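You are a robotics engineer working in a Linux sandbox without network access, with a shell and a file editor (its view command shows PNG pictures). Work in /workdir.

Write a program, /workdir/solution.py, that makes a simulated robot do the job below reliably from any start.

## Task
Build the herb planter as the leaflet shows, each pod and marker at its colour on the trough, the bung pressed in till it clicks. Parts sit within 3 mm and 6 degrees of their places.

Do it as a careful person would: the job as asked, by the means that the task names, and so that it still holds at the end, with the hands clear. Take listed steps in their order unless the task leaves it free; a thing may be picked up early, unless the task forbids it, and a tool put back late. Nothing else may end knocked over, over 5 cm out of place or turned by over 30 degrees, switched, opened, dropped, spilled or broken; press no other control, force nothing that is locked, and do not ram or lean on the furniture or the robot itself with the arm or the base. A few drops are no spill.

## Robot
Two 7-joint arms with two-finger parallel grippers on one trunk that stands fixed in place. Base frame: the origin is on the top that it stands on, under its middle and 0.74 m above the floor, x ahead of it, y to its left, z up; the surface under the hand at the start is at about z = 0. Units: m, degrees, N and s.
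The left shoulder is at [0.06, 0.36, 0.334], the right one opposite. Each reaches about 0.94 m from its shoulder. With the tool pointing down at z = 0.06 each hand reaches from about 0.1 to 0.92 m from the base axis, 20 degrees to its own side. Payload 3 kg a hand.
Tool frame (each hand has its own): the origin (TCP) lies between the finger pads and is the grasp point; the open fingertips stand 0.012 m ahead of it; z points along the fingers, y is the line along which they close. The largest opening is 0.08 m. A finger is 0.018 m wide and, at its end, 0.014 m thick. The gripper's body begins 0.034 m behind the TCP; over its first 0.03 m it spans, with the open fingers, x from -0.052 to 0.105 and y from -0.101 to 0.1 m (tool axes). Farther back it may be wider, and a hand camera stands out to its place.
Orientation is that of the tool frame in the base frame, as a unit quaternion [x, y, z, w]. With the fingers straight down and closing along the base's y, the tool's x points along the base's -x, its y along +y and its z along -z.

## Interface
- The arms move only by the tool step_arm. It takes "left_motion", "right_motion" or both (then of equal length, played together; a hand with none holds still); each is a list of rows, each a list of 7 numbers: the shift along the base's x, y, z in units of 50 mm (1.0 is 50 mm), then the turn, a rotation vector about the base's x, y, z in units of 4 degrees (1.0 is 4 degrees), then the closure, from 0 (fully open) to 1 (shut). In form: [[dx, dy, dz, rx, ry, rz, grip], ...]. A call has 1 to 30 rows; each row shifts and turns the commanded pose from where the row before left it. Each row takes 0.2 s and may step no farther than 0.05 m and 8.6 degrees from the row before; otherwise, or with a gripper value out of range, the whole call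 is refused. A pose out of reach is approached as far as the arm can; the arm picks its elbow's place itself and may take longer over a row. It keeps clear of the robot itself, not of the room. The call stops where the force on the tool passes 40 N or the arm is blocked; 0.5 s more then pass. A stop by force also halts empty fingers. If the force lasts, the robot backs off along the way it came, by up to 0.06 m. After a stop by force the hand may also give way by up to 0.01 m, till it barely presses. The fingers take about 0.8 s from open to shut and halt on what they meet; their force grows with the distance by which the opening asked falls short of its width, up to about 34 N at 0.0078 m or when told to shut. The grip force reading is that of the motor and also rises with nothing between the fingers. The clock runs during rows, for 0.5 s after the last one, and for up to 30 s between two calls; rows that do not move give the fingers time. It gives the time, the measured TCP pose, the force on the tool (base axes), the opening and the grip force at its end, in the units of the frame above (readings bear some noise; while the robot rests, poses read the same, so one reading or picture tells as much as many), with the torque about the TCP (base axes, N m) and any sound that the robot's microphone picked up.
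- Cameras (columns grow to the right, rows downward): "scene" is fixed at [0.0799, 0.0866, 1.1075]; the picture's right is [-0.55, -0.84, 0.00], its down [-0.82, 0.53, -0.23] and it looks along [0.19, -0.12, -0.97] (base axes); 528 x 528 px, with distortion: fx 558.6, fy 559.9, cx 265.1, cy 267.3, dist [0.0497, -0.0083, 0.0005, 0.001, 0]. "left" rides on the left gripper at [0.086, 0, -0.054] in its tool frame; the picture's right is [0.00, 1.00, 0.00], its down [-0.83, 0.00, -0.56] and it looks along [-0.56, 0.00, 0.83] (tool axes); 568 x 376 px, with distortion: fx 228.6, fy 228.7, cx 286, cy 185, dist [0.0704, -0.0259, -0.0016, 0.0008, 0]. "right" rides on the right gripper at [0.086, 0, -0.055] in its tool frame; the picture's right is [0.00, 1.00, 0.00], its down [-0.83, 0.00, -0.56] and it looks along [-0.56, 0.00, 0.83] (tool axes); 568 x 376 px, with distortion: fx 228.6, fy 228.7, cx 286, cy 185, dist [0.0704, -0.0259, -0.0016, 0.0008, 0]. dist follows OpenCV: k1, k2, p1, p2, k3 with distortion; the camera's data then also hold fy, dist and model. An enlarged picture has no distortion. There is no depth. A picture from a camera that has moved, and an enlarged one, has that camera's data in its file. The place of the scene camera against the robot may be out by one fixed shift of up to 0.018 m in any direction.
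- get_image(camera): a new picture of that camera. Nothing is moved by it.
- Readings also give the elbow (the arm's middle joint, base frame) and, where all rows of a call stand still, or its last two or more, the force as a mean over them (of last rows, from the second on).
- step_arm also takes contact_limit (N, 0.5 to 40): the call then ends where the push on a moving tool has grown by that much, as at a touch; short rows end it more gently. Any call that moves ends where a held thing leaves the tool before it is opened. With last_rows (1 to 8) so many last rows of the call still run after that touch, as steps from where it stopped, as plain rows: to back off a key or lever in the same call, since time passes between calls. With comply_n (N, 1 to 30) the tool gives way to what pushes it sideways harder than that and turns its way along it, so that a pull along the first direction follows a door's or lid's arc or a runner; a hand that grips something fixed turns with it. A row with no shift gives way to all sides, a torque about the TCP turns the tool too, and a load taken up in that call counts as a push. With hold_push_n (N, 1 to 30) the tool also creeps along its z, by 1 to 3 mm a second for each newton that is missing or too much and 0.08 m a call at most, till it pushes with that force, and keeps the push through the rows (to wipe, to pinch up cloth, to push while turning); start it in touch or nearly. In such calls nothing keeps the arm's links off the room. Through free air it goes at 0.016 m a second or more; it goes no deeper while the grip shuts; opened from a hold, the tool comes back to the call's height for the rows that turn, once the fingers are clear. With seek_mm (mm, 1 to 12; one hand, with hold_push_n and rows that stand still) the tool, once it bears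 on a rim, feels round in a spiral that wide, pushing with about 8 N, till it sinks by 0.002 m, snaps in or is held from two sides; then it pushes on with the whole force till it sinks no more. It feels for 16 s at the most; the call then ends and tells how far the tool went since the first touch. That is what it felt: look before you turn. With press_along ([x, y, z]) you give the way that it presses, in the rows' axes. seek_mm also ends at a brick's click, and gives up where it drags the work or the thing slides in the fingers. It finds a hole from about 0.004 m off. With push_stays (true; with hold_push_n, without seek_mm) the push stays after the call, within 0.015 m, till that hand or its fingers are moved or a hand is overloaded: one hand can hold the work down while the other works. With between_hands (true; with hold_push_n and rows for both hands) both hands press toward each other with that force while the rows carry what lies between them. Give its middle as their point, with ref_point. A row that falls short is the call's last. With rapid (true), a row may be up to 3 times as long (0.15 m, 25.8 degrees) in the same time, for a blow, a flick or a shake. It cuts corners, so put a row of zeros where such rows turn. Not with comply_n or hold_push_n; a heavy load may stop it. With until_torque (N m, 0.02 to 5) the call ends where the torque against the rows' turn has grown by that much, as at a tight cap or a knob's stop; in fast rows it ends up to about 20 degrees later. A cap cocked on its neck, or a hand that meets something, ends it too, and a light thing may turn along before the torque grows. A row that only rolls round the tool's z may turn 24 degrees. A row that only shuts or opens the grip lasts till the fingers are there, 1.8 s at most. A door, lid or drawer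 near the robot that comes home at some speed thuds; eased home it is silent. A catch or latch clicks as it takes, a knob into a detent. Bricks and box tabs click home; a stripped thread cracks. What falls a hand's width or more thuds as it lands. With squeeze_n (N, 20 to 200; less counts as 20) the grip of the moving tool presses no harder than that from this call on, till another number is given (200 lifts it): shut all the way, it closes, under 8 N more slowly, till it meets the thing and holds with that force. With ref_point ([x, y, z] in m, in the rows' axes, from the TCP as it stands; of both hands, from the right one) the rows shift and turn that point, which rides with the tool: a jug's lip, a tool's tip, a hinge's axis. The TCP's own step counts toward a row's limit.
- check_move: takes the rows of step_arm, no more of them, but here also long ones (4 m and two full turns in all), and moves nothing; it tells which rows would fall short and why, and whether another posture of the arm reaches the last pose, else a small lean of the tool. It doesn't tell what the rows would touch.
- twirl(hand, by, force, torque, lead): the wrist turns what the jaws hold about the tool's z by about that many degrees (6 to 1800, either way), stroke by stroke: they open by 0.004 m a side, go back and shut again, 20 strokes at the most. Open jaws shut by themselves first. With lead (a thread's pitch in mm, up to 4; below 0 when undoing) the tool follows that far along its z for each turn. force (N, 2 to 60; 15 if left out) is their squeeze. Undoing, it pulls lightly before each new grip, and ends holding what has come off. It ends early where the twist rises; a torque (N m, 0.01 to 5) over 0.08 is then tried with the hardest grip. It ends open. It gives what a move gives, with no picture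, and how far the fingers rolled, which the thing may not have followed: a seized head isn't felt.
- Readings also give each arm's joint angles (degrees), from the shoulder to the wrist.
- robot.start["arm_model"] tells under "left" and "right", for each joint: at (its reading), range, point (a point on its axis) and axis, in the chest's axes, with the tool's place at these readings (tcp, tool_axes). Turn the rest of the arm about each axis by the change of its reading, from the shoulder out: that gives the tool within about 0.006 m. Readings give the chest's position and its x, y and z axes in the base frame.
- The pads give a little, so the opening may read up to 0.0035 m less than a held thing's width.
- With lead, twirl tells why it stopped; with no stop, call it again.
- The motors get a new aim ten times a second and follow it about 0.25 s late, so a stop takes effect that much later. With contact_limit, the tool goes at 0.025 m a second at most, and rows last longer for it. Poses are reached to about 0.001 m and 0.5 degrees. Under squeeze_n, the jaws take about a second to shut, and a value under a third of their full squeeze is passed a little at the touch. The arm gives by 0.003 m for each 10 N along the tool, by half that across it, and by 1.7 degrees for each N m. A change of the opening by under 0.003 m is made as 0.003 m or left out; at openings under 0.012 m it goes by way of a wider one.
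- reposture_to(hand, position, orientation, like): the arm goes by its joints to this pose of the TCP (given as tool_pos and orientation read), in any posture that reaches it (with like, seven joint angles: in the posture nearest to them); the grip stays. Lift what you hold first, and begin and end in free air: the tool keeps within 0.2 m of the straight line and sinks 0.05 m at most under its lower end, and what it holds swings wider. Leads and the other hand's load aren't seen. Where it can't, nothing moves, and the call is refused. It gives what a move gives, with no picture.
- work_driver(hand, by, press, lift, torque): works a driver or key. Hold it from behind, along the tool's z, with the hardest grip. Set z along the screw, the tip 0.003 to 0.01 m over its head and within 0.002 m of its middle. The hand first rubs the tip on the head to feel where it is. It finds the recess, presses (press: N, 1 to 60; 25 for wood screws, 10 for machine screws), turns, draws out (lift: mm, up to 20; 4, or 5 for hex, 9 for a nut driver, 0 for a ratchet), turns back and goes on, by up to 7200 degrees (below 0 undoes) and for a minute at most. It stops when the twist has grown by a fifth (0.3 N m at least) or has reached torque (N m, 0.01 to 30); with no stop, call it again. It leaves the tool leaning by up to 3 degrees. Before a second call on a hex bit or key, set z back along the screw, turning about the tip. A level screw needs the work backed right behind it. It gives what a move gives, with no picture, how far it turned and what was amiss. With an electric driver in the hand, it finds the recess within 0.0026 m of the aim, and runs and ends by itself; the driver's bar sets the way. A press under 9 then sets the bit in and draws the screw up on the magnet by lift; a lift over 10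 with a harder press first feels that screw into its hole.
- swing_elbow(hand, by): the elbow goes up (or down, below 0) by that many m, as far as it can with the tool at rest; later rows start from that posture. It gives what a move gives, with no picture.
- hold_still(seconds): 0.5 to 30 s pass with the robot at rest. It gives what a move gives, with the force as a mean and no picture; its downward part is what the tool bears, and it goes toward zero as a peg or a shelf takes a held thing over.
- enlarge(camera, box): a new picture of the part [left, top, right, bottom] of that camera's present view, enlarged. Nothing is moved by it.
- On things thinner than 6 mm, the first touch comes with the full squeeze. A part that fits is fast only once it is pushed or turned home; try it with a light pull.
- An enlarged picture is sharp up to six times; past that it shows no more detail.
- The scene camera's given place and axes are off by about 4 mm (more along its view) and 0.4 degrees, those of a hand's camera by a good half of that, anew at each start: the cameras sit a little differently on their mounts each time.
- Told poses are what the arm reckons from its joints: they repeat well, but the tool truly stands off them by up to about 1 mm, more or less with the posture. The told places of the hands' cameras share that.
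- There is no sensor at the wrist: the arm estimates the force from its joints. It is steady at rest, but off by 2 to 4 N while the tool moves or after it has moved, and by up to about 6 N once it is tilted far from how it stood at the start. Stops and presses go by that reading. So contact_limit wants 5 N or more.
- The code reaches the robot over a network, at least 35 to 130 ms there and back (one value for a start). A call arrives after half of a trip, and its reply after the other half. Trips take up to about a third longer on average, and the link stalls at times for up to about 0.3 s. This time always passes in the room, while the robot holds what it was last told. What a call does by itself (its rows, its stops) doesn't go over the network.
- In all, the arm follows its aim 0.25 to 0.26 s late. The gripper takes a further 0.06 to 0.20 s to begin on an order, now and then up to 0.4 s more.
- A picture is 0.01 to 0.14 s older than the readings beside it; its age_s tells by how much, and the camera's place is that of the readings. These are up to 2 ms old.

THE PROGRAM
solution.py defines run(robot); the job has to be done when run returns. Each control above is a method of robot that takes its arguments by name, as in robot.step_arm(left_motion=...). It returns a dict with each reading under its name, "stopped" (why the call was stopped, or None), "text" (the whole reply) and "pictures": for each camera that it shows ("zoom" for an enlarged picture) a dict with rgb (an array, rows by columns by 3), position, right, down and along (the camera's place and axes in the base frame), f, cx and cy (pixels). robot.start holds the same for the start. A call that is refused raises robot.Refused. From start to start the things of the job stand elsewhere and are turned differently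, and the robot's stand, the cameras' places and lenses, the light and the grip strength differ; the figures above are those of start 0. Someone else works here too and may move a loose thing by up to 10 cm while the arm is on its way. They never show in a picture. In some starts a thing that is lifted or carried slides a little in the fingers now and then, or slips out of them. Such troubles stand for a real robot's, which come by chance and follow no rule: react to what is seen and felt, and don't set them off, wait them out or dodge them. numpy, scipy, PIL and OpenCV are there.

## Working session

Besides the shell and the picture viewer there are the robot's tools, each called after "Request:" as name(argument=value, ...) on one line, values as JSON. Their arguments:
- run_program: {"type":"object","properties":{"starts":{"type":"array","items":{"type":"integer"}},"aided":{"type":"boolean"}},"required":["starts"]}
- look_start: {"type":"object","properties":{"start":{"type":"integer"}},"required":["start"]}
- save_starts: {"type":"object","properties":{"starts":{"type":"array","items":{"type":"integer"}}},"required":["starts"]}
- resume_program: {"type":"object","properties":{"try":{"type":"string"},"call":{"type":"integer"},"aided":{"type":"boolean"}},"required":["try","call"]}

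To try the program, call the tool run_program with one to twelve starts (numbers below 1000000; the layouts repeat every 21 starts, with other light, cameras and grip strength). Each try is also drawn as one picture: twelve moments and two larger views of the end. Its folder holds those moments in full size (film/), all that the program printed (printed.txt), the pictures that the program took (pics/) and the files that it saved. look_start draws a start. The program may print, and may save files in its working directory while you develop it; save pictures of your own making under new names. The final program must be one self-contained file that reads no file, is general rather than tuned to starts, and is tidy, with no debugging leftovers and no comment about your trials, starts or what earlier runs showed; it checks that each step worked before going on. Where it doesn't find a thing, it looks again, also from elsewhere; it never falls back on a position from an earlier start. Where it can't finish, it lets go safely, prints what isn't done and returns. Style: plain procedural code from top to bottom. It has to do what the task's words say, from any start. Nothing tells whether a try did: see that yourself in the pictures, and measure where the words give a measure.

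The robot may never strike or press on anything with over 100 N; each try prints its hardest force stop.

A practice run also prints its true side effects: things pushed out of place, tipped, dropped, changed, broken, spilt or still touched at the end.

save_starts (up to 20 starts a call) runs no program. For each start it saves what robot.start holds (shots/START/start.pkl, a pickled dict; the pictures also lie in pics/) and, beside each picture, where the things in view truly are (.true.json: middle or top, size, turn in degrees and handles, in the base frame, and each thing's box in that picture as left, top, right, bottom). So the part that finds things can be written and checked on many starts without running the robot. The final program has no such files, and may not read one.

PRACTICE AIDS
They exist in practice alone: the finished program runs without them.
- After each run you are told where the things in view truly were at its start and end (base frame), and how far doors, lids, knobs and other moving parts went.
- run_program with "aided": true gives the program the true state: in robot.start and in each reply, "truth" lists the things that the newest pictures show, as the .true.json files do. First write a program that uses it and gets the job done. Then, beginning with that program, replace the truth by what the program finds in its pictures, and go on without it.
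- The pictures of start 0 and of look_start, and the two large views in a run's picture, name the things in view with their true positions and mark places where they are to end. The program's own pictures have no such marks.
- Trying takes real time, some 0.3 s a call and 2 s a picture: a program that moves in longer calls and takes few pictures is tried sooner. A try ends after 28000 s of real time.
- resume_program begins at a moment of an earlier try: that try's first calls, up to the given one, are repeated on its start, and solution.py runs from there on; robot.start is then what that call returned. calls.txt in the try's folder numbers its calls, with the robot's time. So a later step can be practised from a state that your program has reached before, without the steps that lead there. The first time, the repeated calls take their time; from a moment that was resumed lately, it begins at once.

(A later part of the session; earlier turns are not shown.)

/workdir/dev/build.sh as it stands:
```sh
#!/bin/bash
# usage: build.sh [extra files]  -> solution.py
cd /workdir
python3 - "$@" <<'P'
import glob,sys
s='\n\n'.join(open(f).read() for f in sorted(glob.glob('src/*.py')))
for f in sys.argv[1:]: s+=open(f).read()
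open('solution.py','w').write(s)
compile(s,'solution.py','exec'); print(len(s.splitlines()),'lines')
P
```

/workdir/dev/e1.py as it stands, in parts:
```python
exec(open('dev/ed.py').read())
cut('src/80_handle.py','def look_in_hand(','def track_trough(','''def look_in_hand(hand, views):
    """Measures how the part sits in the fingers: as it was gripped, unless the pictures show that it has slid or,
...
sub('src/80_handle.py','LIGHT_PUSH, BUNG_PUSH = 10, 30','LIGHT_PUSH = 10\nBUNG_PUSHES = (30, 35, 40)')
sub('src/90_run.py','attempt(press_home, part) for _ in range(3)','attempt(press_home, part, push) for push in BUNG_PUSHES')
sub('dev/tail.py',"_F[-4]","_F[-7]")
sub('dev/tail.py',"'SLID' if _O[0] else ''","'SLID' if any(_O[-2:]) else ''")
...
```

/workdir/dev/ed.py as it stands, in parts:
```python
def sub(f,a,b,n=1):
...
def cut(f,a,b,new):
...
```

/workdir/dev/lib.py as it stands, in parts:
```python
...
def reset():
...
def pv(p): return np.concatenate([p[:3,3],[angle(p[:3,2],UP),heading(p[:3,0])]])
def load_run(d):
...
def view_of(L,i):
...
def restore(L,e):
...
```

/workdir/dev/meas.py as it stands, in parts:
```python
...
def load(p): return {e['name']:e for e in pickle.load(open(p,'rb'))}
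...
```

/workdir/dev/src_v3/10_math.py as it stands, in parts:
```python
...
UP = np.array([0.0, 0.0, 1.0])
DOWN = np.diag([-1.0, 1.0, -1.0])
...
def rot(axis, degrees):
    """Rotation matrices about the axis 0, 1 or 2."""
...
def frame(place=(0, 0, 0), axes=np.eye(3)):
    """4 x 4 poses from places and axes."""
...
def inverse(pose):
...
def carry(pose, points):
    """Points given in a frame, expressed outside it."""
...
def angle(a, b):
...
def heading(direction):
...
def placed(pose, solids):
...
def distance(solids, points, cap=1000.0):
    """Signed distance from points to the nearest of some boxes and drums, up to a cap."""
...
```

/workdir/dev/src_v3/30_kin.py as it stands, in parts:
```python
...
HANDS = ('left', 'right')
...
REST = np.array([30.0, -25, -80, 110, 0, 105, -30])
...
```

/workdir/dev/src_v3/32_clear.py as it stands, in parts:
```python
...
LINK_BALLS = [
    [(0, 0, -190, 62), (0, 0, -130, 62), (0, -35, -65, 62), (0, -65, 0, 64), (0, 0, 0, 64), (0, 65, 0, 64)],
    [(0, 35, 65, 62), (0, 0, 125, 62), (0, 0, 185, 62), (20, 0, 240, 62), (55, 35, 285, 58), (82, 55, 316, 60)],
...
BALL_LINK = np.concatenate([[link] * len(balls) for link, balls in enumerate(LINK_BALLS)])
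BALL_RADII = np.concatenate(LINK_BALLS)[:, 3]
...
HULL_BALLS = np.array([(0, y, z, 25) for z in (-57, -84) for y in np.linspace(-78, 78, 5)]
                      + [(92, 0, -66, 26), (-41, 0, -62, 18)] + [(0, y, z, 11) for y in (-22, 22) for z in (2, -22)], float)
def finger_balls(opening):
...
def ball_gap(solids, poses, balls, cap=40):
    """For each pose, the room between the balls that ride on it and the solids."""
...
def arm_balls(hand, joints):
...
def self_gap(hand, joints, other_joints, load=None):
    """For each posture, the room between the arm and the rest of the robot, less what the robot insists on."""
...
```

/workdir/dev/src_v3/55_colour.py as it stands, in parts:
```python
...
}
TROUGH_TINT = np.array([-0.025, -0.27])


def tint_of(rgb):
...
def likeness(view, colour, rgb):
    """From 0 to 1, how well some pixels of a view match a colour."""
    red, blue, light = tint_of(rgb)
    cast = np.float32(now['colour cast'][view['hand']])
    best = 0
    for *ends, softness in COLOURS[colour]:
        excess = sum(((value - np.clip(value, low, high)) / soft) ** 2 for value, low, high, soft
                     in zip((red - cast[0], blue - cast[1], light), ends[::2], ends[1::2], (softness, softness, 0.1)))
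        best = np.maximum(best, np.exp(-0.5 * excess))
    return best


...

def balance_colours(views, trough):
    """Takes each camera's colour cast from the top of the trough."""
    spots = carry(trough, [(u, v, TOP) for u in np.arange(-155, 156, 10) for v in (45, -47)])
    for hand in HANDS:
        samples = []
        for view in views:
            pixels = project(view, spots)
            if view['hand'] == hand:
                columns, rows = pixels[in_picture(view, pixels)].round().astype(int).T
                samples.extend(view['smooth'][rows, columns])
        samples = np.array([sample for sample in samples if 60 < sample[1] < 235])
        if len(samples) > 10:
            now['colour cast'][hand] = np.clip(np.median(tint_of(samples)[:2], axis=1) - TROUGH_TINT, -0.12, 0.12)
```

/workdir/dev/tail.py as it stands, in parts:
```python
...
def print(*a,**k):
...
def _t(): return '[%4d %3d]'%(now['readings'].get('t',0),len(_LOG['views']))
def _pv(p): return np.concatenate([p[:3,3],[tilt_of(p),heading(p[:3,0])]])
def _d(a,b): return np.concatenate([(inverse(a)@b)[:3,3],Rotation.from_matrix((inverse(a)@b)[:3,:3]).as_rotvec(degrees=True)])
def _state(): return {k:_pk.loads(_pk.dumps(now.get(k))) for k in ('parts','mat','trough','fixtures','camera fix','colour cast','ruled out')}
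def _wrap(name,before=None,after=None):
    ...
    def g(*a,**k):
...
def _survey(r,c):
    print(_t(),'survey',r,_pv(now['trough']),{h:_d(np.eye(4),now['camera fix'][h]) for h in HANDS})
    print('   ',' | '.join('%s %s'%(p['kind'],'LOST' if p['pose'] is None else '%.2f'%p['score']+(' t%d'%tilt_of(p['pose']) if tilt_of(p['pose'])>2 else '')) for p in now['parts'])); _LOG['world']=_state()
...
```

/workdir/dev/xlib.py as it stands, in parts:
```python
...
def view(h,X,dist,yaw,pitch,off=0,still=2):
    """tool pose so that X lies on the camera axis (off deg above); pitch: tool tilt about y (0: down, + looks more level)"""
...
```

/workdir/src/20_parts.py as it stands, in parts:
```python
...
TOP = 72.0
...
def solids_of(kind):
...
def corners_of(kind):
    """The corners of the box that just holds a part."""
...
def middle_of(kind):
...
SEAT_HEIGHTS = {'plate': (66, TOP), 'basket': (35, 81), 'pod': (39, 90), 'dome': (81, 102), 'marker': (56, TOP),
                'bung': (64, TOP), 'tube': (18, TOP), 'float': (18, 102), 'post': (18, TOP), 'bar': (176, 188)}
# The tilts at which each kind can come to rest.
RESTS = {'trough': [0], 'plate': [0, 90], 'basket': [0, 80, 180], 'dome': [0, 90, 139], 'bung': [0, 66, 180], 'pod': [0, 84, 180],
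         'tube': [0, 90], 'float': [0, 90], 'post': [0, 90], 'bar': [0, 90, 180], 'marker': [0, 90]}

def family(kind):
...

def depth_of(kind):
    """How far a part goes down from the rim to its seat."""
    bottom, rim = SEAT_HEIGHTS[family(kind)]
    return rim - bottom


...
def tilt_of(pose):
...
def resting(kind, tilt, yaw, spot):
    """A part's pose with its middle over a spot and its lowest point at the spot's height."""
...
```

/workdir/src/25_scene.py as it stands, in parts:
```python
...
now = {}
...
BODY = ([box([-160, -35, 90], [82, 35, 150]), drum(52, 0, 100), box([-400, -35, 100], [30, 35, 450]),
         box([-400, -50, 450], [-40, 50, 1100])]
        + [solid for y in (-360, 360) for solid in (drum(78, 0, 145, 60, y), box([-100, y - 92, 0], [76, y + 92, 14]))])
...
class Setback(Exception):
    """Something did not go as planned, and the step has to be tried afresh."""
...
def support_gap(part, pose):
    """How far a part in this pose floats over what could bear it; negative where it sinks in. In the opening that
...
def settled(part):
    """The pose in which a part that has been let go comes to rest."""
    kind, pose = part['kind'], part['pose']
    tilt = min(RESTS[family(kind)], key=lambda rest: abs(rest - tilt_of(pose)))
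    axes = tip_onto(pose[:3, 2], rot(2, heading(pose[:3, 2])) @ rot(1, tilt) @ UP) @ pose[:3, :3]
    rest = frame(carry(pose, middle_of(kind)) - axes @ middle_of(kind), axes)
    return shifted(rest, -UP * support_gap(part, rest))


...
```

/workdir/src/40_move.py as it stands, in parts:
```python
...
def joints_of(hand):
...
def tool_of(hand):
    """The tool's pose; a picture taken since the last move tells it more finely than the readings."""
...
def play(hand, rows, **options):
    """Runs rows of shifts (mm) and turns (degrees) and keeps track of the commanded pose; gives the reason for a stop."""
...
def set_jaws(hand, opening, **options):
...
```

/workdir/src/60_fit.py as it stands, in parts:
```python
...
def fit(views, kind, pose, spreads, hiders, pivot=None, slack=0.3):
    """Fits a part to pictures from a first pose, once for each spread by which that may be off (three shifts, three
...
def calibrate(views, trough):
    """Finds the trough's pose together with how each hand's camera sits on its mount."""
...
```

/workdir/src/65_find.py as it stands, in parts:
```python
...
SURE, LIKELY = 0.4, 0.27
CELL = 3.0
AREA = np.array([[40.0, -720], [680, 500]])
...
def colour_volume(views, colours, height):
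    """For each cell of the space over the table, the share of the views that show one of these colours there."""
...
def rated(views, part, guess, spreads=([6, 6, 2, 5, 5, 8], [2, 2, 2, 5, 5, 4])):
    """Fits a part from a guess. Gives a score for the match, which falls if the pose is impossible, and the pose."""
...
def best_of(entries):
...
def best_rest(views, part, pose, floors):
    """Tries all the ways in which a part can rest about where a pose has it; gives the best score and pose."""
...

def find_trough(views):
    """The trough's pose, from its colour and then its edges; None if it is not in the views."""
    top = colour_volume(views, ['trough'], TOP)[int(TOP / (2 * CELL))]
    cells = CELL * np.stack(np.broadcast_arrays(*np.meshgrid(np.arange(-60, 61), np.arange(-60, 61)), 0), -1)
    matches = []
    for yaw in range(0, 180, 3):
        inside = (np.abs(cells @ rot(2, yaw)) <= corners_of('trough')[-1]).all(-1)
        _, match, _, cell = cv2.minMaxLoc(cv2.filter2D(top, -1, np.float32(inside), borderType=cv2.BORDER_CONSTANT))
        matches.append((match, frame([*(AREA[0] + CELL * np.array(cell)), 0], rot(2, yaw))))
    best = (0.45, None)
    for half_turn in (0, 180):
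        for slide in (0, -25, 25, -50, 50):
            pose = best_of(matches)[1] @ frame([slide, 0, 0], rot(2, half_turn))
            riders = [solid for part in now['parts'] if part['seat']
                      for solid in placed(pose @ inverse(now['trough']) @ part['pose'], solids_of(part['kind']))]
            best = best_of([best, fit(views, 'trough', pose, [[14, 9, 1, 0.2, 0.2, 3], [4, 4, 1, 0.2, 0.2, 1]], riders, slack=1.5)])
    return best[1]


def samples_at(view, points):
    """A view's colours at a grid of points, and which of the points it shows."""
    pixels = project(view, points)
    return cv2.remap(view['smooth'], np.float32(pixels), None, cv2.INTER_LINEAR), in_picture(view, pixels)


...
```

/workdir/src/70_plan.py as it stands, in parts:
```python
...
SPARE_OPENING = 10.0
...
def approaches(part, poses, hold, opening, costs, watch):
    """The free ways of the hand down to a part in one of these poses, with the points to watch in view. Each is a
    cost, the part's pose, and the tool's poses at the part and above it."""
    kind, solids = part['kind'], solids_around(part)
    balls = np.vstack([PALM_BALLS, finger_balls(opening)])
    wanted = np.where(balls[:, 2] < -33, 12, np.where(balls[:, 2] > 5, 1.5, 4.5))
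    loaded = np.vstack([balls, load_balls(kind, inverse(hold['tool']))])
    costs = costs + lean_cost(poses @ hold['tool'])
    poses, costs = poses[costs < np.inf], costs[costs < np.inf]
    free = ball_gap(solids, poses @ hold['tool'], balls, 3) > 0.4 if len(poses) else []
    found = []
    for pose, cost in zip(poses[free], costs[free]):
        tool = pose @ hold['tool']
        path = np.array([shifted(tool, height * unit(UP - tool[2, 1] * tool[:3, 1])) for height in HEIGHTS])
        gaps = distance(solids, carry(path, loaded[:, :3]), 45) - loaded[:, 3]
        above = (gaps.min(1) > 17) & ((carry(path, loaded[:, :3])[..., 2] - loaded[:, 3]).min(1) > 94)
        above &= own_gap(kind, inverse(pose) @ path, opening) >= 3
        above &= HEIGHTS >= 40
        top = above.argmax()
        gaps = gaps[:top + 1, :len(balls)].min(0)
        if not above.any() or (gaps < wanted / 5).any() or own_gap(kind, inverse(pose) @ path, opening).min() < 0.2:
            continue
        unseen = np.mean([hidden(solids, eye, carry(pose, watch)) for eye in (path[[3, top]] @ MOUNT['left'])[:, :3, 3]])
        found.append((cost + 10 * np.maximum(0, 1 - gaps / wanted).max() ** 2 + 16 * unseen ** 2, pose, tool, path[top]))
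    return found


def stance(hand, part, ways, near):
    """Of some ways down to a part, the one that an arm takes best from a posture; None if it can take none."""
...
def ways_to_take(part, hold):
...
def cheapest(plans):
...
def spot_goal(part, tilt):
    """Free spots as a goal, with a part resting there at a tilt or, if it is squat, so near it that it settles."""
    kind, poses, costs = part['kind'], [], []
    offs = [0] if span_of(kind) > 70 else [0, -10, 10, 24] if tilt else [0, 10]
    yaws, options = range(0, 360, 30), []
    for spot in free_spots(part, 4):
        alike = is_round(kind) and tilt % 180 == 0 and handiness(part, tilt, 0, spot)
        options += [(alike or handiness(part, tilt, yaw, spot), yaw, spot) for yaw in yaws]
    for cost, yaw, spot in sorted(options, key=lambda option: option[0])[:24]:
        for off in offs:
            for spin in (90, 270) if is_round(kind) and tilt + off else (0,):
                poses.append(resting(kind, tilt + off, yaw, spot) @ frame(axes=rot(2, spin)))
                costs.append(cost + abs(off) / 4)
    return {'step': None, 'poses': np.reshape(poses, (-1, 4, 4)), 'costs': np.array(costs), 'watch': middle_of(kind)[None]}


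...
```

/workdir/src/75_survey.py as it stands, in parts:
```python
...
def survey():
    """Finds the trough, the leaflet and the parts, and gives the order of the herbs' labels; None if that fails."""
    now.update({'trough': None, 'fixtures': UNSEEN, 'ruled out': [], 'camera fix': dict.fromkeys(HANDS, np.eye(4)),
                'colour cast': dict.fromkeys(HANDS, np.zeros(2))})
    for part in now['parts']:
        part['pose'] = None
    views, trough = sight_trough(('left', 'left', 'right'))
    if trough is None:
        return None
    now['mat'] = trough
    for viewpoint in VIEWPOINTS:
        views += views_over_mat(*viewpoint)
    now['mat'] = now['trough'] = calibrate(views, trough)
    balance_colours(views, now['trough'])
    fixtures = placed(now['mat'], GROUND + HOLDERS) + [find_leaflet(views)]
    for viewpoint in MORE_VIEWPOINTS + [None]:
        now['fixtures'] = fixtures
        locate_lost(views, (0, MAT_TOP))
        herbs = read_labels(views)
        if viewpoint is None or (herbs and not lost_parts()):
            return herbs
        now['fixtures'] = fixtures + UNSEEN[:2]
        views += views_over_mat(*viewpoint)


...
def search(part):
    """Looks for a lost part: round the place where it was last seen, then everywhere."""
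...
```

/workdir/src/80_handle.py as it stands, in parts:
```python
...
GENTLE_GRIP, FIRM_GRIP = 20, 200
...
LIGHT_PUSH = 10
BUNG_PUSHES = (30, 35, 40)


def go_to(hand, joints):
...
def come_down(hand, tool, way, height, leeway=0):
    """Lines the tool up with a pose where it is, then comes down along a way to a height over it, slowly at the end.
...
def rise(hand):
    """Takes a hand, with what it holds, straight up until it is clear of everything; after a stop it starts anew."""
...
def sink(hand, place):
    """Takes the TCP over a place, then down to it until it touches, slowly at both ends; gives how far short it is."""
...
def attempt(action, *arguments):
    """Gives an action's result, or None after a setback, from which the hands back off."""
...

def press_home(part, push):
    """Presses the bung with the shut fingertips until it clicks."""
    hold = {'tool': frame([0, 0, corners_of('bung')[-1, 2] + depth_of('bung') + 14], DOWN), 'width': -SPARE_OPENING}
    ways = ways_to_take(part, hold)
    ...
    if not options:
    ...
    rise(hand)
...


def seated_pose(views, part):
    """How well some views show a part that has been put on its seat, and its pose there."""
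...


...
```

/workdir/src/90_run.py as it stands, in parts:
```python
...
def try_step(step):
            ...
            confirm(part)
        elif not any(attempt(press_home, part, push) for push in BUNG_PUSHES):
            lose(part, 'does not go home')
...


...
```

```bash
cd /workdir; export OMP_NUM_THREADS=1 OPENBLAS_NUM_THREADS=1; cat src/30_kin.py | sed -n 1,45p; cat > dev/k5.py <<'E'
exec(open('/workdir/dev/lib.py').read())
import re
reset()
for d in sorted(glob.glob('runs/0[23]*')):
    try: L=pickle.load(open(d+'/log.pkl','rb'))
    except Exception: continue
    for n,t,_ in L['events']:
        m=re.search(r"(\w+) hand out of reach.*robot's body; short by ([\d.]+)",t)
        if m:
            h=m.group(1); g=lambda k,h=h:np.array(eval(re.search(h+'_'+k+r': (.*)',t).group(1)))
            q=g('joint angles')[None]; C,T=arm_balls(h,q)
            hull=carry(T,HULL_BALLS[:,:3])[0]; ends=np.vstack([C[0],hull]); R=np.concatenate([BALL_RADII,HULL_BALLS[:,3]]); link=np.concatenate([BALL_LINK,[9]*len(hull)])
            D=np.array([distance([b],ends,300)-R for b in BODY]); D[:,link<2]=999
            o=np.dstack(np.unravel_index(np.argsort(D.ravel())[:3],D.shape))[0]
            print(d[5:],h,m.group(2),'gap %.0f'%self_gap(h,q,REST)[0],'tool',T[0,:3,3].round(),'lean %.0f'%angle(T[0,:3,2],-UP),'q',q[0].round(),[(b,link[i],i,round(D[b,i]),ends[i].round()) for b,i in o[:2]])
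E
python3 dev/k5.py | sed 's/np.int64//g; s/array//g'
```

```text
# ---------------------------------------------------------------- the arms' kinematics

HANDS = ('left', 'right')
OTHER = {'left': 'right', 'right': 'left'}
SHOULDER = {'left': np.array([60.0, 360.0, 334.0]), 'right': np.array([60.0, -360.0, 334.0])}
SIGNS = {'left': np.array([-1, 1, -1, 1, -1, 1, -1]), 'right': np.ones(7)}
JOINT_LOW = np.array([-164.0, -99, -164, 6, -164, -33, -209])
JOINT_HIGH = np.array([164.0, 99, 164, 174, 164, 179, 119])
REST = np.array([30.0, -25, -80, 110, 0, 105, -30])
FOLDED = np.array([0.0, -30, 0, 115, 0, 95, -30])
UPPER_ARM = np.array([82.5, 0, 316])
FOREARM = np.array([-82.5, 0, 384])
WRIST_TO_TCP = np.array([-88, 0, 207.1])


def link_frames(hand, joints):
    """Poses of the shoulder, upper arm, elbow, forearm, wrist and tool."""
    q = np.moveaxis(np.asarray(joints, float) * SIGNS[hand], -1, 0)
    shoulder = frame(SHOULDER[hand], rot(2, q[0]))
    upper = shoulder @ frame(axes=rot(1, q[1]) @ rot(2, q[2]))
    elbow = upper @ frame(UPPER_ARM, rot(1, q[3]))
    fore = elbow @ frame(FOREARM, rot(2, q[4]))
    wrist = fore @ frame(axes=rot(1, q[5]))
    return [shoulder, upper, elbow, fore, wrist, wrist @ frame(WRIST_TO_TCP, rot(2, q[6]))]


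def tool_at(hand, joints):
    return link_frames(hand, joints)[-1]


def joint_room(joints):
    return np.minimum(joints - JOINT_LOW, JOINT_HIGH - joints).min(-1)


def postures(hand, pose, last=np.arange(-201.0, 112, 4)):
    """All postures within the joints' ranges that give a tool pose, for these angles of the last joint."""
    q7 = np.asarray(last, float) * SIGNS[hand][6]
    axes = pose[:3, :3] @ rot(2, -q7)
    back = SHOULDER[hand] - (pose[:3, 3] - axes @ WRIST_TO_TCP)
    a, b = np.linalg.norm(UPPER_ARM), np.linalg.norm(FOREARM)
    bend = ((back ** 2).sum(1) - a * a - b * b) / (2 * a * b)
    q4 = np.degrees(np.arccos(np.clip(bend, -1, 1))) + angle(UPPER_ARM, FOREARM)
    in_elbow = -rot(1, -q4) @ UPPER_ARM - FOREARM
    in_wrist = np.einsum('nji,nj->ni', axes, back)
    sine = -in_wrist[:, 1] / in_elbow[:, 0]
023_start0 left 0.004 gap 5 tool [220. 201. 124.] lean 15 q [ -20.  -22.   66.  164. -151.  -17. -158.] [((6), (9), (34), 67, ([202., 278., 179.])), ((6), (9), (40), 71, ([115., 196., 164.]))]
023_start0 left 0.005 gap 5 tool [219. 202. 126.] lean 15 q [ -18.  -22.   65.  164. -152.  -17. -157.] [((6), (9), (34), 67, ([201., 279., 181.])), ((6), (9), (40), 70, ([113., 197., 166.]))]
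023_start0 left 0.003 gap 5 tool [219. 202. 126.] lean 15 q [ -18.  -22.   65.  164. -152.  -17. -157.] [((6), (9), (34), 67, ([201., 279., 181.])), ((6), (9), (40), 70, ([113., 197., 166.]))]
023_start0 left 0.004 gap 5 tool [219. 201. 125.] lean 15 q [ -18.  -22.   66.  164. -152.  -17. -156.] [((6), (9), (34), 66, ([200., 278., 180.])), ((6), (9), (40), 71, ([113., 196., 165.]))]
023_start0 left 0.003 gap 5 tool [219. 201. 125.] lean 15 q [ -18.  -21.   65.  164. -152.  -17. -156.] [((6), (9), (34), 67, ([201., 278., 180.])), ((6), (9), (40), 70, ([113., 196., 165.]))]
023_start0 left 0.004 gap 5 tool [219. 201. 127.] lean 15 q [ -17.  -21.   65.  164. -153.  -17. -156.] [((6), (9), (34), 68, ([201., 278., 182.])), ((6), (9), (40), 71, ([113., 196., 166.]))]
023_start0 left 0.003 gap 4 tool [219. 202. 120.] lean 15 q [ -18.  -18.   69.  163. -163.  -16. -142.] [((6), (9), (34), 64, ([200., 279., 176.])), ((6), (9), (40), 70, ([113., 196., 161.]))]
023_start0 left 0.004 gap 6 tool [219. 201. 127.] lean 15 q [ -18.  -22.   65.  164. -152.  -18. -157.] [((6), (9), (34), 68, ([201., 278., 182.])), ((6), (9), (40), 71, ([113., 196., 167.]))]
023_start0 left 0.003 gap 4 tool [218. 201. 120.] lean 15 q [ -18.  -18.   70.  163. -162.  -16. -143.] [((6), (9), (34), 65, ([200., 278., 176.])), ((6), (9), (40), 70, ([113., 196., 161.]))]
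023_start0 left 0.005 gap 5 tool [219. 201. 125.] lean 15 q [ -18.  -22.   65.  164. -151.  -17. -158.] [((6), (9), (34), 67, ([201., 278., 180.])), ((6), (9), (40), 71, ([114., 196., 166.]))]
023_start0 left 0.003 gap 5 tool [219. 201. 125.] lean 15 q [ -18.  -22.   65.  164. -151.  -17. -158.] [((6), (9), (34), 67, ([201., 278., 180.])), ((6), (9), (40), 71, ([114., 196., 166.]))]
027_start9 right 0.004 gap 16 tool [ 173. -433.   72.] lean 50 q [ 79.  51. -72. 166.  46.  74. -67.] [((4), (9), (44), 32, ([ 170., -411.,   76.])), ((4), (9), (34), 48, ([ 211., -364.,  128.]))]
029_start4 right 0.003 gap 15 tool [194. 208.  63.] lean 15 q [ 39.  40.  41. 116. -62.  46. -58.] [((6), (9), (35), 31, ([172., 287., 144.])), ((6), (9), (30), 37, ([179., 287., 118.]))]
029_start4 right 0.004 gap 14 tool [192. 209.  65.] lean 15 q [ 40.  40.  40. 116. -61.  45. -58.] [((6), (9), (35), 30, ([171., 287., 146.])), ((6), (9), (30), 35, ([178., 287., 120.]))]
029_start4 right 0.004 gap 14 tool [193. 209.  66.] lean 15 q [ 39.  40.  41. 116. -62.  46. -58.] [((6), (9), (35), 30, ([171., 287., 147.])), ((6), (9), (30), 35, ([178., 287., 121.]))]
029_start4 right 0.004 gap 14 tool [193. 209.  67.] lean 15 q [ 40.  40.  40. 116. -61.  46. -58.] [((6), (9), (35), 30, ([171., 287., 148.])), ((6), (9), (30), 36, ([178., 287., 121.]))]
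029_start4 right 0.004 gap 14 tool [192. 209.  67.] lean 15 q [ 39.  40.  41. 116. -61.  46. -58.] [((6), (9), (35), 30, ([170., 287., 148.])), ((6), (9), (30), 35, ([177., 287., 122.]))]
029_start4 right 0.004 gap 13 tool [192. 209.  65.] lean 15 q [ 40.  40.  40. 116. -61.  45. -58.] [((6), (9), (35), 29, ([170., 287., 146.])), ((6), (9), (30), 35, ([177., 287., 120.]))]
029_start4 right 0.003 gap 13 tool [192. 209.  66.] lean 15 q [ 40.  40.  41. 116. -61.  46. -58.] [((6), (9), (35), 29, ([170., 287., 147.])), ((6), (9), (30), 35, ([177., 287., 121.]))]
029_start4 right 0.003 gap 13 tool [191. 209.  66.] lean 15 q [ 39.  40.  41. 116. -62.  46. -58.] [((6), (9), (35), 29, ([170., 287., 147.])), ((6), (9), (30), 35, ([177., 287., 121.]))]
029_start4 right 0.004 gap 14 tool [193. 209.  64.] lean 15 q [ 40.  40.  40. 116. -62.  46. -58.] [((6), (9), (35), 30, ([171., 287., 146.])), ((6), (9), (30), 36, ([178., 287., 119.]))]
029_start4 right 0.004 gap 14 tool [193. 209.  67.] lean 15 q [ 39.  40.  41. 116. -62.  46. -58.] [((6), (9), (35), 30, ([171., 287., 148.])), ((6), (9), (30), 36, ([178., 287., 122.]))]
032_start25 right 0.004 gap 15 tool [195. 210.  63.] lean 15 q [ 40.  40.  40. 116. -61.  45. -58.] [((6), (9), (35), 31, ([173., 288., 145.])), ((6), (9), (30), 37, ([180., 288., 118.]))]
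032_start25 left 0.005 gap 13 tool [ 118. -243.   88.] lean 27 q [ 56.  33.  22. 128. -30.  -3.  -3.] [((4), (9), (41), 29, ([ 114., -251.,  162.])), ((4), (9), (42), 38, ([  97., -238.,   86.]))]
032_start27 left 0.004 gap 13 tool [ 195. -362.   90.] lean 22 q [  55.   67.   36.   58.  -15.   75. -119.] [((4), (9), (41), 29, ([ 181., -357.,  163.])), ((4), (9), (44), 39, ([ 186., -383.,   88.]))]
032_start27 left 0.004 gap 15 tool [ 195. -355.   91.] lean 22 q [ 65.  48.  14.  87.  17.  42. -90.] [((4), (9), (41), 31, ([ 183., -362.,  164.])), ((4), (9), (42), 37, ([ 184., -336.,   89.]))]
032_start30 right 0.005 gap 17 tool [ 170. -440.  100.] lean 51 q [ 53. -16. -83. 169. -28.  69.  -9.] [((4), (9), (44), 33, ([ 167., -418.,  104.])), ((4), (9), (34), 47, ([ 209., -371.,  156.]))]
```

```bash
cd /workdir; export OMP_NUM_THREADS=1 OPENBLAS_NUM_THREADS=1; cat > dev/k6.py <<'E'
exec(open('/workdir/dev/lib.py').read())
import re
reset(); out=[]
for d in sorted(glob.glob('runs/0[23]*')):
    try: L=pickle.load(open(d+'/log.pkl','rb'))
    except Exception: continue
    for h in HANDS:
        Q=[];S=[]
        for n,t,_ in L['events']:
            m=re.search(h+r'_joint angles: (.*)',t)
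            if m: Q.append(eval(m.group(1))); S.append("robot's body" in t)
        if not Q: continue
        Q=np.array(Q); C,T=arm_balls(h,Q); hull=carry(T,HULL_BALLS[:,:3]); ends=np.concatenate([C[:,BALL_LINK>2],hull],1); R=np.concatenate([BALL_RADII[BALL_LINK>2],HULL_BALLS[:,3]])
        for b,B in enumerate(BODY):
            D=distance([B],ends,300)-R; D[np.array(S)]=999; k,i=np.unravel_index(D.argmin(),D.shape)
            if D[k,i]<38: out.append((b,round(D[k,i]),d[5:],h,i-(BALL_LINK>2).sum(),ends[k,i].round()))
for o in sorted(out,key=lambda o:o[:2]): print(*o)
E
python3 dev/k6.py
```

```text
0 14 022_start0 left 10 [118. -52.  90.]
0 14 023_start0 left 10 [119. -51. 113.]
0 28 032_start33 right 0 [128.  61.  92.]
0 29 029_start12 right 0 [129.  63.  93.]
0 29 032_start30 left 11 [129. -37.  97.]
0 30 027_start9 left 11 [130. -37. 100.]
2 32 029_start12 right -14 [106.  58. 436.]
2 33 029_start4 left -9 [114.   6. 461.]
2 33 030_start7 left -7 [  57. -111.  330.]
2 34 030_start16 right -12 [102. -13. 447.]
2 34 030_start18 left -8 [110. -43. 466.]
2 34 032_start25 right 10 [ -5. -95. 349.]
2 35 031_start16 right -12 [103. -15. 447.]
2 35 031_start18 right -12 [ 99.  58. 445.]
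2 35 032_start27 right -12 [ 88. -80. 434.]
2 36 029_start12 left -9 [116. -48. 463.]
2 36 030_start18 right 10 [ 28. -97. 326.]
2 36 031_start15 left -14 [ 89.  84. 484.]
2 36 031_start18 left -8 [113. -42. 466.]
2 36 032_start25 left -9 [118.   9. 459.]
2 36 032_start27 left -9 [115. -58. 364.]
2 36 032_start29 right -13 [ 97.  57. 421.]
2 37 030_start2 right -12 [105. -21. 446.]
2 37 030_start7 right -11 [  71. -114.  305.]
2 38 029_start8 right -13 [100.  55. 418.]
4 26 029_start12 left 11 [ 167. -302.  120.]
4 26 029_start6 left 11 [ 139. -268.  124.]
4 26 031_start15 left 11 [ 181. -370.   98.]
4 26 032_start27 left 11 [ 141. -269.  127.]
4 26 032_start32 left 11 [ 182. -360.  137.]
4 27 029_start8 left 0 [ 190. -364.  120.]
4 27 030_start15 left 11 [ 182. -346.  101.]
4 27 032_start30 right 10 [ 155. -450.  136.]
4 28 027_start9 right 10 [ 155. -451.  140.]
4 28 032_start33 left 11 [ 169. -301.   96.]
4 28 032_start38 left 11 [ 141. -266.   78.]
4 29 031_start18 left 11 [ 182. -330.  139.]
4 30 027_start9 left 10 [ 177. -295.   85.]
4 30 029_start11 left 11 [ 186. -360.  134.]
4 30 030_start18 left 11 [ 182. -328.  139.]
4 30 030_start7 left 0 [ 121. -241.   94.]
4 32 032_start29 left 0 [ 195. -359.  140.]
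4 36 031_start7 left 11 [ 191. -340.  122.]
4 37 032_start25 right 10 [ 164. -442.  177.]
4 38 027_start0 left 0 [ 171. -274.  152.]
5 28 032_start25 right 14 [  99. -239.   27.]
6 30 029_start4 right 5 [170. 288. 156.]
6 31 032_start29 right 10 [119. 238. 115.]
6 32 029_start8 right 10 [119. 237. 112.]
6 32 032_start25 right 5 [173. 288. 154.]
6 33 029_start12 right 4 [120. 237. 150.]
6 33 032_start33 right 4 [121. 239. 148.]
```

```bash
cd /workdir; cp -r src dev/src_v4; cat dev/ed.py; cat > dev/e40.py <<'E'
exec(open('/workdir/dev/ed.py').read())
sub('src/20_parts.py',"'bung': [0, 66, 180], 'pod': [0, 84, 180],\n         'tube'","'bung': [0, 61, 90, 180],\n         'pod': [0, 84, 180], 'tube'")
sub('src/20_parts.py','''def depth_of(kind):''','''def nearest_rest(kind, tilt):
    return min(RESTS[family(kind)], key=lambda rest: abs(rest - tilt))


def depth_of(kind):''')
sub('src/25_scene.py',"tilt = min(RESTS[family(kind)], key=lambda rest: abs(rest - tilt_of(pose)))","tilt = nearest_rest(kind, tilt_of(pose))")
sub('src/70_plan.py',"        for off in offs:\n","        for off in [off for off in offs if nearest_rest(kind, tilt + off) == tilt]:\n")
sub('src/70_plan.py',"""    free = ball_gap(solids, poses @ hold['tool'], balls, 3) > 0.4 if len(poses) else []
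    found = []
""","""    if not len(poses):
        return []
    tools, found = poses @ hold['tool'], []
    free = (ball_gap(solids, tools, balls, 3) > 0.4) & (ball_gap(BODY, tools, finger_balls(opening)) > 20)
""")
sub('src/32_clear.py',"[(0, 0, -190, 62), (0, 0, -130, 62)","[(0, 0, -170, 83), (0, 0, -130, 62)")
sub('src/55_colour.py',"cast = np.float32(now['colour cast'][view['hand']])","cast = np.float32(now['colour cast'][view['hand']] + view.get('tinge', 0))")
cut('src/65_find.py','def find_trough(views):','def samples_at','''def trough_in(views):
    """The best score and pose for the trough, from its colour and then its edges."""
    top = colour_volume(views, ['trough'], TOP)[int(TOP / (2 * CELL))]
    cells = CELL * np.stack(np.broadcast_arrays(*np.meshgrid(np.arange(-60, 61), np.arange(-60, 61)), 0), -1)
    matches, fits = [], []
    for yaw in range(0, 180, 3):
        inside = (np.abs(cells @ rot(2, yaw)) <= corners_of('trough')[-1]).all(-1)
        _, match, _, cell = cv2.minMaxLoc(cv2.filter2D(top, -1, np.float32(inside), borderType=cv2.BORDER_CONSTANT))
        matches.append((match, frame([*(AREA[0] + CELL * np.array(cell)), 0], rot(2, yaw))))
    for half_turn in (0, 180):
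        for slide in (0, -25, 25, -50, 50):
            pose = best_of(matches)[1] @ frame([slide, 0, 0], rot(2, half_turn))
            riders = [solid for part in now['parts'] if part['seat']
                      for solid in placed(pose @ inverse(now['trough']) @ part['pose'], solids_of(part['kind']))]
            score, pose, seen = fit(views, 'trough', pose, [[14, 9, 1, 0.2, 0.2, 3], [4, 4, 1, 0.2, 0.2, 1]], riders, slack=1.5)
            fits.append((score * min(1, seen / 80), pose))
    return best_of(fits)


def find_trough(views):
    """The trough's pose, allowing for a light that is warmer or cooler than assumed; None if it is not in the views."""
    score, pose = best_of([trough_in([dict(view, tinge=warmth * WARMER) for view in views]) for warmth in (-1, 0, 1, 2)])
    return pose if score > 0.45 else None


''')
sub('src/55_colour.py',"TROUGH_TINT = np.array([-0.025, -0.27])\n","TROUGH_TINT = np.array([-0.025, -0.27])\nWARMER = np.array([0.045, -0.03])\n")
sub('src/75_survey.py',"""    now['mat'] = now['trough'] = calibrate(views, trough)
    balance_colours(views, now['trough'])
""","""    balance_colours(views, trough)
    now['mat'] = now['trough'] = calibrate(views, trough)
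""")
cut('src/80_handle.py','def press_home(part, push):','def seated_pose','''def has_clicked():
    return 'snap' in now['heard'] or 'click' in now['heard']


def press_home(part, push):
    """Presses the bung with the shut fingertips until it clicks or, unheard, stands no higher than when it is home."""
    head = corners_of('bung')[-1, 2] + SHUT_TIPS
    ways = ways_to_take(part, {'tool': frame([0, 0, head + depth_of('bung') + 2], DOWN), 'width': -SPARE_OPENING})
    chosen = cheapest(dict(option, hand=hand) for hand in HANDS for option in [stance(hand, part, ways, joints_of(hand))] if option)
    if chosen is None:
        raise Setback('the bung cannot be reached')
    hand, home = chosen['hand'], np.append(chosen['tool'][:2, 3], SEAT_HEIGHTS['bung'][0] + head)
    set_jaws(hand, 0, squeeze_n=GENTLE_GRIP)
    go_to(hand, chosen['joints'])
    come_down(hand, chosen['tool'], UP, 3)
    sink(hand, home)
    play(hand, [[0, 0, -1, 0, 0, 0]] * 26, contact_limit=push)
    left = tool_of(hand)[2, 3] - home[2]
    rise(hand)
    if not has_clicked() and abs(left) > 1.5:
        raise Setback('the bung has not clicked home')
    return True


''')
sub('src/80_handle.py',"BUNG_PUSHES = (30, 35, 40)\n","BUNG_PUSHES = (30, 35, 40)\nSHUT_TIPS = 12.8\n")
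sub('src/90_run.py',"elif not any(attempt(press_home, part, push) for push in BUNG_PUSHES):","elif not any(attempt(press_home, part, push) or has_clicked() for push in BUNG_PUSHES):")
sub('dev/tail.py',"    print(_t(),'survey',r,_pv(now['trough']),","    if now['trough'] is None: return print('survey failed')\n    print(_t(),'survey',r,_pv(now['trough']),now['colour cast'],")
E
python3 dev/e40.py
cat > dev/h2.py <<'E'
exec(open('/workdir/dev/lib.py').read())
for d in sorted(glob.glob('runs/032_*')+glob.glob('runs/031_*')):
    reset(); L=load_run(d); V=[view_of(L,i) for i in range(2)]; T=L['world']['trough'] if 'world' in L else frame([362,-124,0],rot(2,-89.4))
    t0=time.time(); R=[trough_in([dict(v,tinge=w*WARMER) for v in V]) for w in (-1,0,1,2)]; t=time.time()-t0
    s='%s %.1fs '%(d[5:],t)+' | '.join('%.2f %3d %3d'%(s,np.linalg.norm((T-P)[:3,3]),angle(T[:3,0],P[:3,0])) for s,P in R)
    if 'world' in L:
        balance_colours([view_of(L,i) for i in range(16)],best_of(R)[1]); s+=str([now['colour cast'][h]-L['world']['colour cast'][h] for h in HANDS])
    print(s.replace('array',''))
E
export OMP_NUM_THREADS=1 OPENBLAS_NUM_THREADS=1; python3 dev/h2.py
```

```text
def sub(f,a,b,n=1):
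    s=open(f).read(); assert a in s,(f,a); open(f,'w').write(s.replace(a,b,n))
def cut(f,a,b,new):
    s=open(f).read(); i=s.index(a); j=s.index(b,i) if b else len(s); open(f,'w').write(s[:i]+new+s[j:])
031_start15 5.3s 0.63   3   0 | 0.60   3   0 | 0.46   3   0 | 0.14 247   2[([-0.  ,  0.01]), ([-0.  ,  0.03])]
031_start16 5.8s 0.62   0   0 | 0.62   0   0 | 0.54   0   0 | 0.43   0   0[([0., 0.]), ([0., 0.])]
031_start18 5.8s 0.44   2   0 | 0.74   2   0 | 0.73   2   0 | 0.72   2   0[([0., 0.]), ([-0., -0.])]
031_start19 5.6s 0.48   4   0 | 0.72   4   0 | 0.68   4   0 | 0.59   4   0[([-0.,  0.]), ([-0.,  0.])]
031_start2 5.6s 0.42   1   0 | 0.71   1   0 | 0.67   1   0 | 0.59   1   0[([0., 0.]), ([-0.,  0.])]
031_start7 5.5s 0.65   2   0 | 0.58   2   0 | 0.49   2   0 | 0.36   2   0[([-0.  ,  0.01]), ([0., 0.])]
032_start21 5.8s 0.72   2   0 | 0.72   2   0 | 0.72   2   0 | 0.68   2   0[([-0.  ,  0.01]), ([-0.,  0.])]
032_start22 5.8s 0.58   4   0 | 0.63   4   0 | 0.53   4   0 | 0.41   4   0[([-0.  ,  0.01]), ([-0.  ,  0.03])]
032_start24 5.2s 0.65   1   0 | 0.61   0   0 | 0.55   0   0 | 0.13 116  89[([-0., -0.]), ([-0.,  0.])]
032_start25 5.7s 0.72   3   0 | 0.70   3   0 | 0.72   3   0 | 0.44   2   0[([0., 0.]), ([0., 0.])]
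032_start27 5.6s 0.75   0   0 | 0.75   0   0 | 0.74   0   0 | 0.70   0   0[([ 0., -0.]), ([-0.  ,  0.01])]
032_start29 5.6s 0.61   2   0 | 0.51   2   0 | 0.35   2   0 | 0.12 159 178[([0., 0.]), ([-0.,  0.])]
032_start30 5.7s 0.53   4   0 | 0.50   4   0 | 0.44   4   0 | 0.37   4   0[([0.  , 0.01]), ([-0.  ,  0.04])]
032_start32 6.0s 0.63   3   0 | 0.57   3   0 | 0.47   3   0 | 0.33   3   0[([0., 0.]), ([-0.,  0.])]
032_start33 6.0s 0.74   2   0 | 0.75   2   0 | 0.74   2   0 | 0.67   2   0[([0., 0.]), ([-0.,  0.])]
032_start35 5.4s 0.09  85  11 | 0.31   2   0 | 0.62   3   0 | 0.63   3   0
032_start38 5.8s 0.65   4   0 | 0.57   4   0 | 0.47   4   0 | 0.17 224  17[([0.  , 0.01]), ([ 0., -0.])]
032_start41 6.4s 0.35   1   0 | 0.70   2   0 | 0.70   1   0 | 0.63   2   0[([0., 0.]), ([0., 0.])]
```

```bash
cd /workdir; cat > dev/e41.py <<'E'
exec(open('/workdir/dev/ed.py').read())
sub('src/75_survey.py',"""    now['mat'] = now['trough'] = calibrate(views, trough)
""","""    now['mat'] = now['trough'] = calibrate(views, trough)
    balance_colours(views, now['trough'])
""")
sub('src/65_find.py',"return pose if score > 0.45 else None","return pose if score > SURE else None")
E
python3 dev/e41.py
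cat > dev/b2.py <<'E'
exec(open('/workdir/dev/lib.py').read())
for r,ids in (('032_start24',(119,120)),('032_start25',(135,136,137,138)),('032_start29',(129,130,133,134)),('032_start38',(119,120,121))):
    L=load_run(r)
    for e in L['fits']:
        if e['tag']=='refit' and e['kind']=='bung' and e['views'][-1] in ids:
            V,p=restore(L,e)
            for q in now['parts']: q.setdefault('has stuck',False)
            c=carry(p['pose'],middle_of('bung')); spot=[c[0],c[1],10 if c[2]>20 else 0]; yaw=heading(p['pose'][:3,0])
            s='%s %s prior %s | '%(r,e['views'],pv(p['pose']).round())
            for t in (61,90):
                sc,P=rated(V,p,resting('bung',t,yaw,spot)); s+='%d: %.2f t%.0f gap %.1f | '%(t,sc,tilt_of(P),support_gap(p,P))
            sc,P=best_rest(V,p,p['pose'],(0,10,72)); print(s,'best %.2f'%sc,pv(P).round())
E
export OMP_NUM_THREADS=1 OPENBLAS_NUM_THREADS=1; python3 dev/b2.py
cat > dev/k7.py <<'E'
exec(open('/workdir/dev/lib.py').read())
import re
reset()
for d in sorted(glob.glob('runs/03*')):
    L=pickle.load(open(d+'/log.pkl','rb'))
    for h in HANDS:
        Q=[];S=[]
        for n,t,_ in L['events']:
            m=re.search(h+r'_joint angles: (.*)',t)
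            if m: Q.append(eval(m.group(1))); S.append("robot's body" in t and h+' hand out' in t)
        Q=np.array(Q); S=np.array(S); g=self_gap(h,Q,REST)
        if g.min()<12: print(d,h,'ok',np.sort(g[~S])[:3].round(),'stopped',g[S].round())
E
python3 dev/k7.py
```

```text
032_start24 [119] prior [ 311. -349.   20.   66.  180.] | 61: 0.29 t48 gap 5.1 | 90: 0.44 t89 gap 1.5 |  best 0.44 [ 313. -348.   26.   89.  180.]
032_start24 [119, 120] prior [ 313. -342.   22.   49.  179.] | 61: 0.32 t61 gap 2.0 | 90: 0.47 t89 gap 1.7 |  best 0.47 [ 313. -348.   26.   89. -180.]
032_start25 [135] prior [ 343. -367.   18.   66.  150.] | 61: 0.23 t77 gap 3.8 | 90: 0.30 t84 gap 3.1 |  best 0.30 [ 343. -365.   25.   84.  150.]
032_start25 [135, 136] prior [ 345. -363.   20.   76.  149.] | 61: 0.34 t86 gap 2.0 | 90: 0.35 t86 gap 2.0 |  best 0.36 [ 343. -366.   24.   90.  150.]
032_start25 [137] prior [ 344. -364.   21.   82.  149.] | 61: 0.29 t85 gap 3.5 | 90: 0.30 t85 gap 3.3 |  best 0.31 [ 344. -365.   25.   86.  150.]
032_start25 [137, 138] prior [ 344. -365.   22.   86.  150.] | 61: 0.32 t85 gap 2.6 | 90: 0.32 t86 gap 2.6 |  best 0.33 [ 344. -365.   24.   86.  150.]
032_start29 [129] prior [ 191. -213.   14.   90.  -84.] | 61: 0.55 t89 gap 2.0 | 90: 0.54 t89 gap 2.0 |  best 0.54 [ 193. -213.   16.   89.  -84.]
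032_start29 [129, 130] prior [ 192. -213.   14.   90.  -84.] | 61: 0.55 t89 gap 1.1 | 90: 0.55 t90 gap 1.1 |  best 0.54 [ 193. -213.   15.   90.  -84.]
032_start29 [133] prior [ 320. -337.   20.   66.   60.] | 61: 0.43 t61 gap 2.0 | 90: 0.32 t102 gap 0.2 |  best 0.43 [ 319. -338.   21.   61.   62.]
032_start29 [133, 134] prior [ 320. -339.   19.   60.   62.] | 61: 0.39 t61 gap 1.3 | 90: 0.27 t98 gap 1.0 |  best 0.40 [ 319. -338.   20.   61.   66.]
032_start38 [119] prior [ 201. -284.    9.   64.  -90.] | 61: 0.48 t60 gap 1.0 | 90: 0.49 t65 gap 1.6 |  best 0.48 [ 204. -285.   10.   61.  -91.]
032_start38 [120] prior [ 203. -285.    8.   60.  -92.] | 61: 0.41 t61 gap -0.1 | 90: 0.40 t66 gap -0.0 |  best 0.42 [ 204. -284.   10.   64.  -88.]
032_start38 [120, 121] prior [ 203. -285.    9.   61.  -91.] | 61: 0.47 t60 gap -1.4 | 90: 0.46 t61 gap -1.4 |  best 0.47 [ 203. -286.    7.   60.  -91.]
runs/030_start15 left ok [11. 11. 13.] stopped []
runs/030_start15 right ok [10. 11. 14.] stopped []
runs/031_start15 left ok [10. 10. 11.] stopped []
runs/031_start18 left ok [12. 13. 13.] stopped []
runs/032_start25 left ok [11. 11. 13.] stopped [9.]
runs/032_start27 left ok [9. 9. 9.] stopped [ 8. 10.]
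runs/032_start30 right ok [11. 11. 14.] stopped [17.]
runs/032_start32 left ok [ 8. 10. 10.] stopped []
```

```bash
cd /workdir; dev/build.sh dev/tail.py && python3 -c "import ast;ast.parse(open('solution.py').read())" && wc -l solution.py
```

```text
2335 lines
2335 solution.py
```

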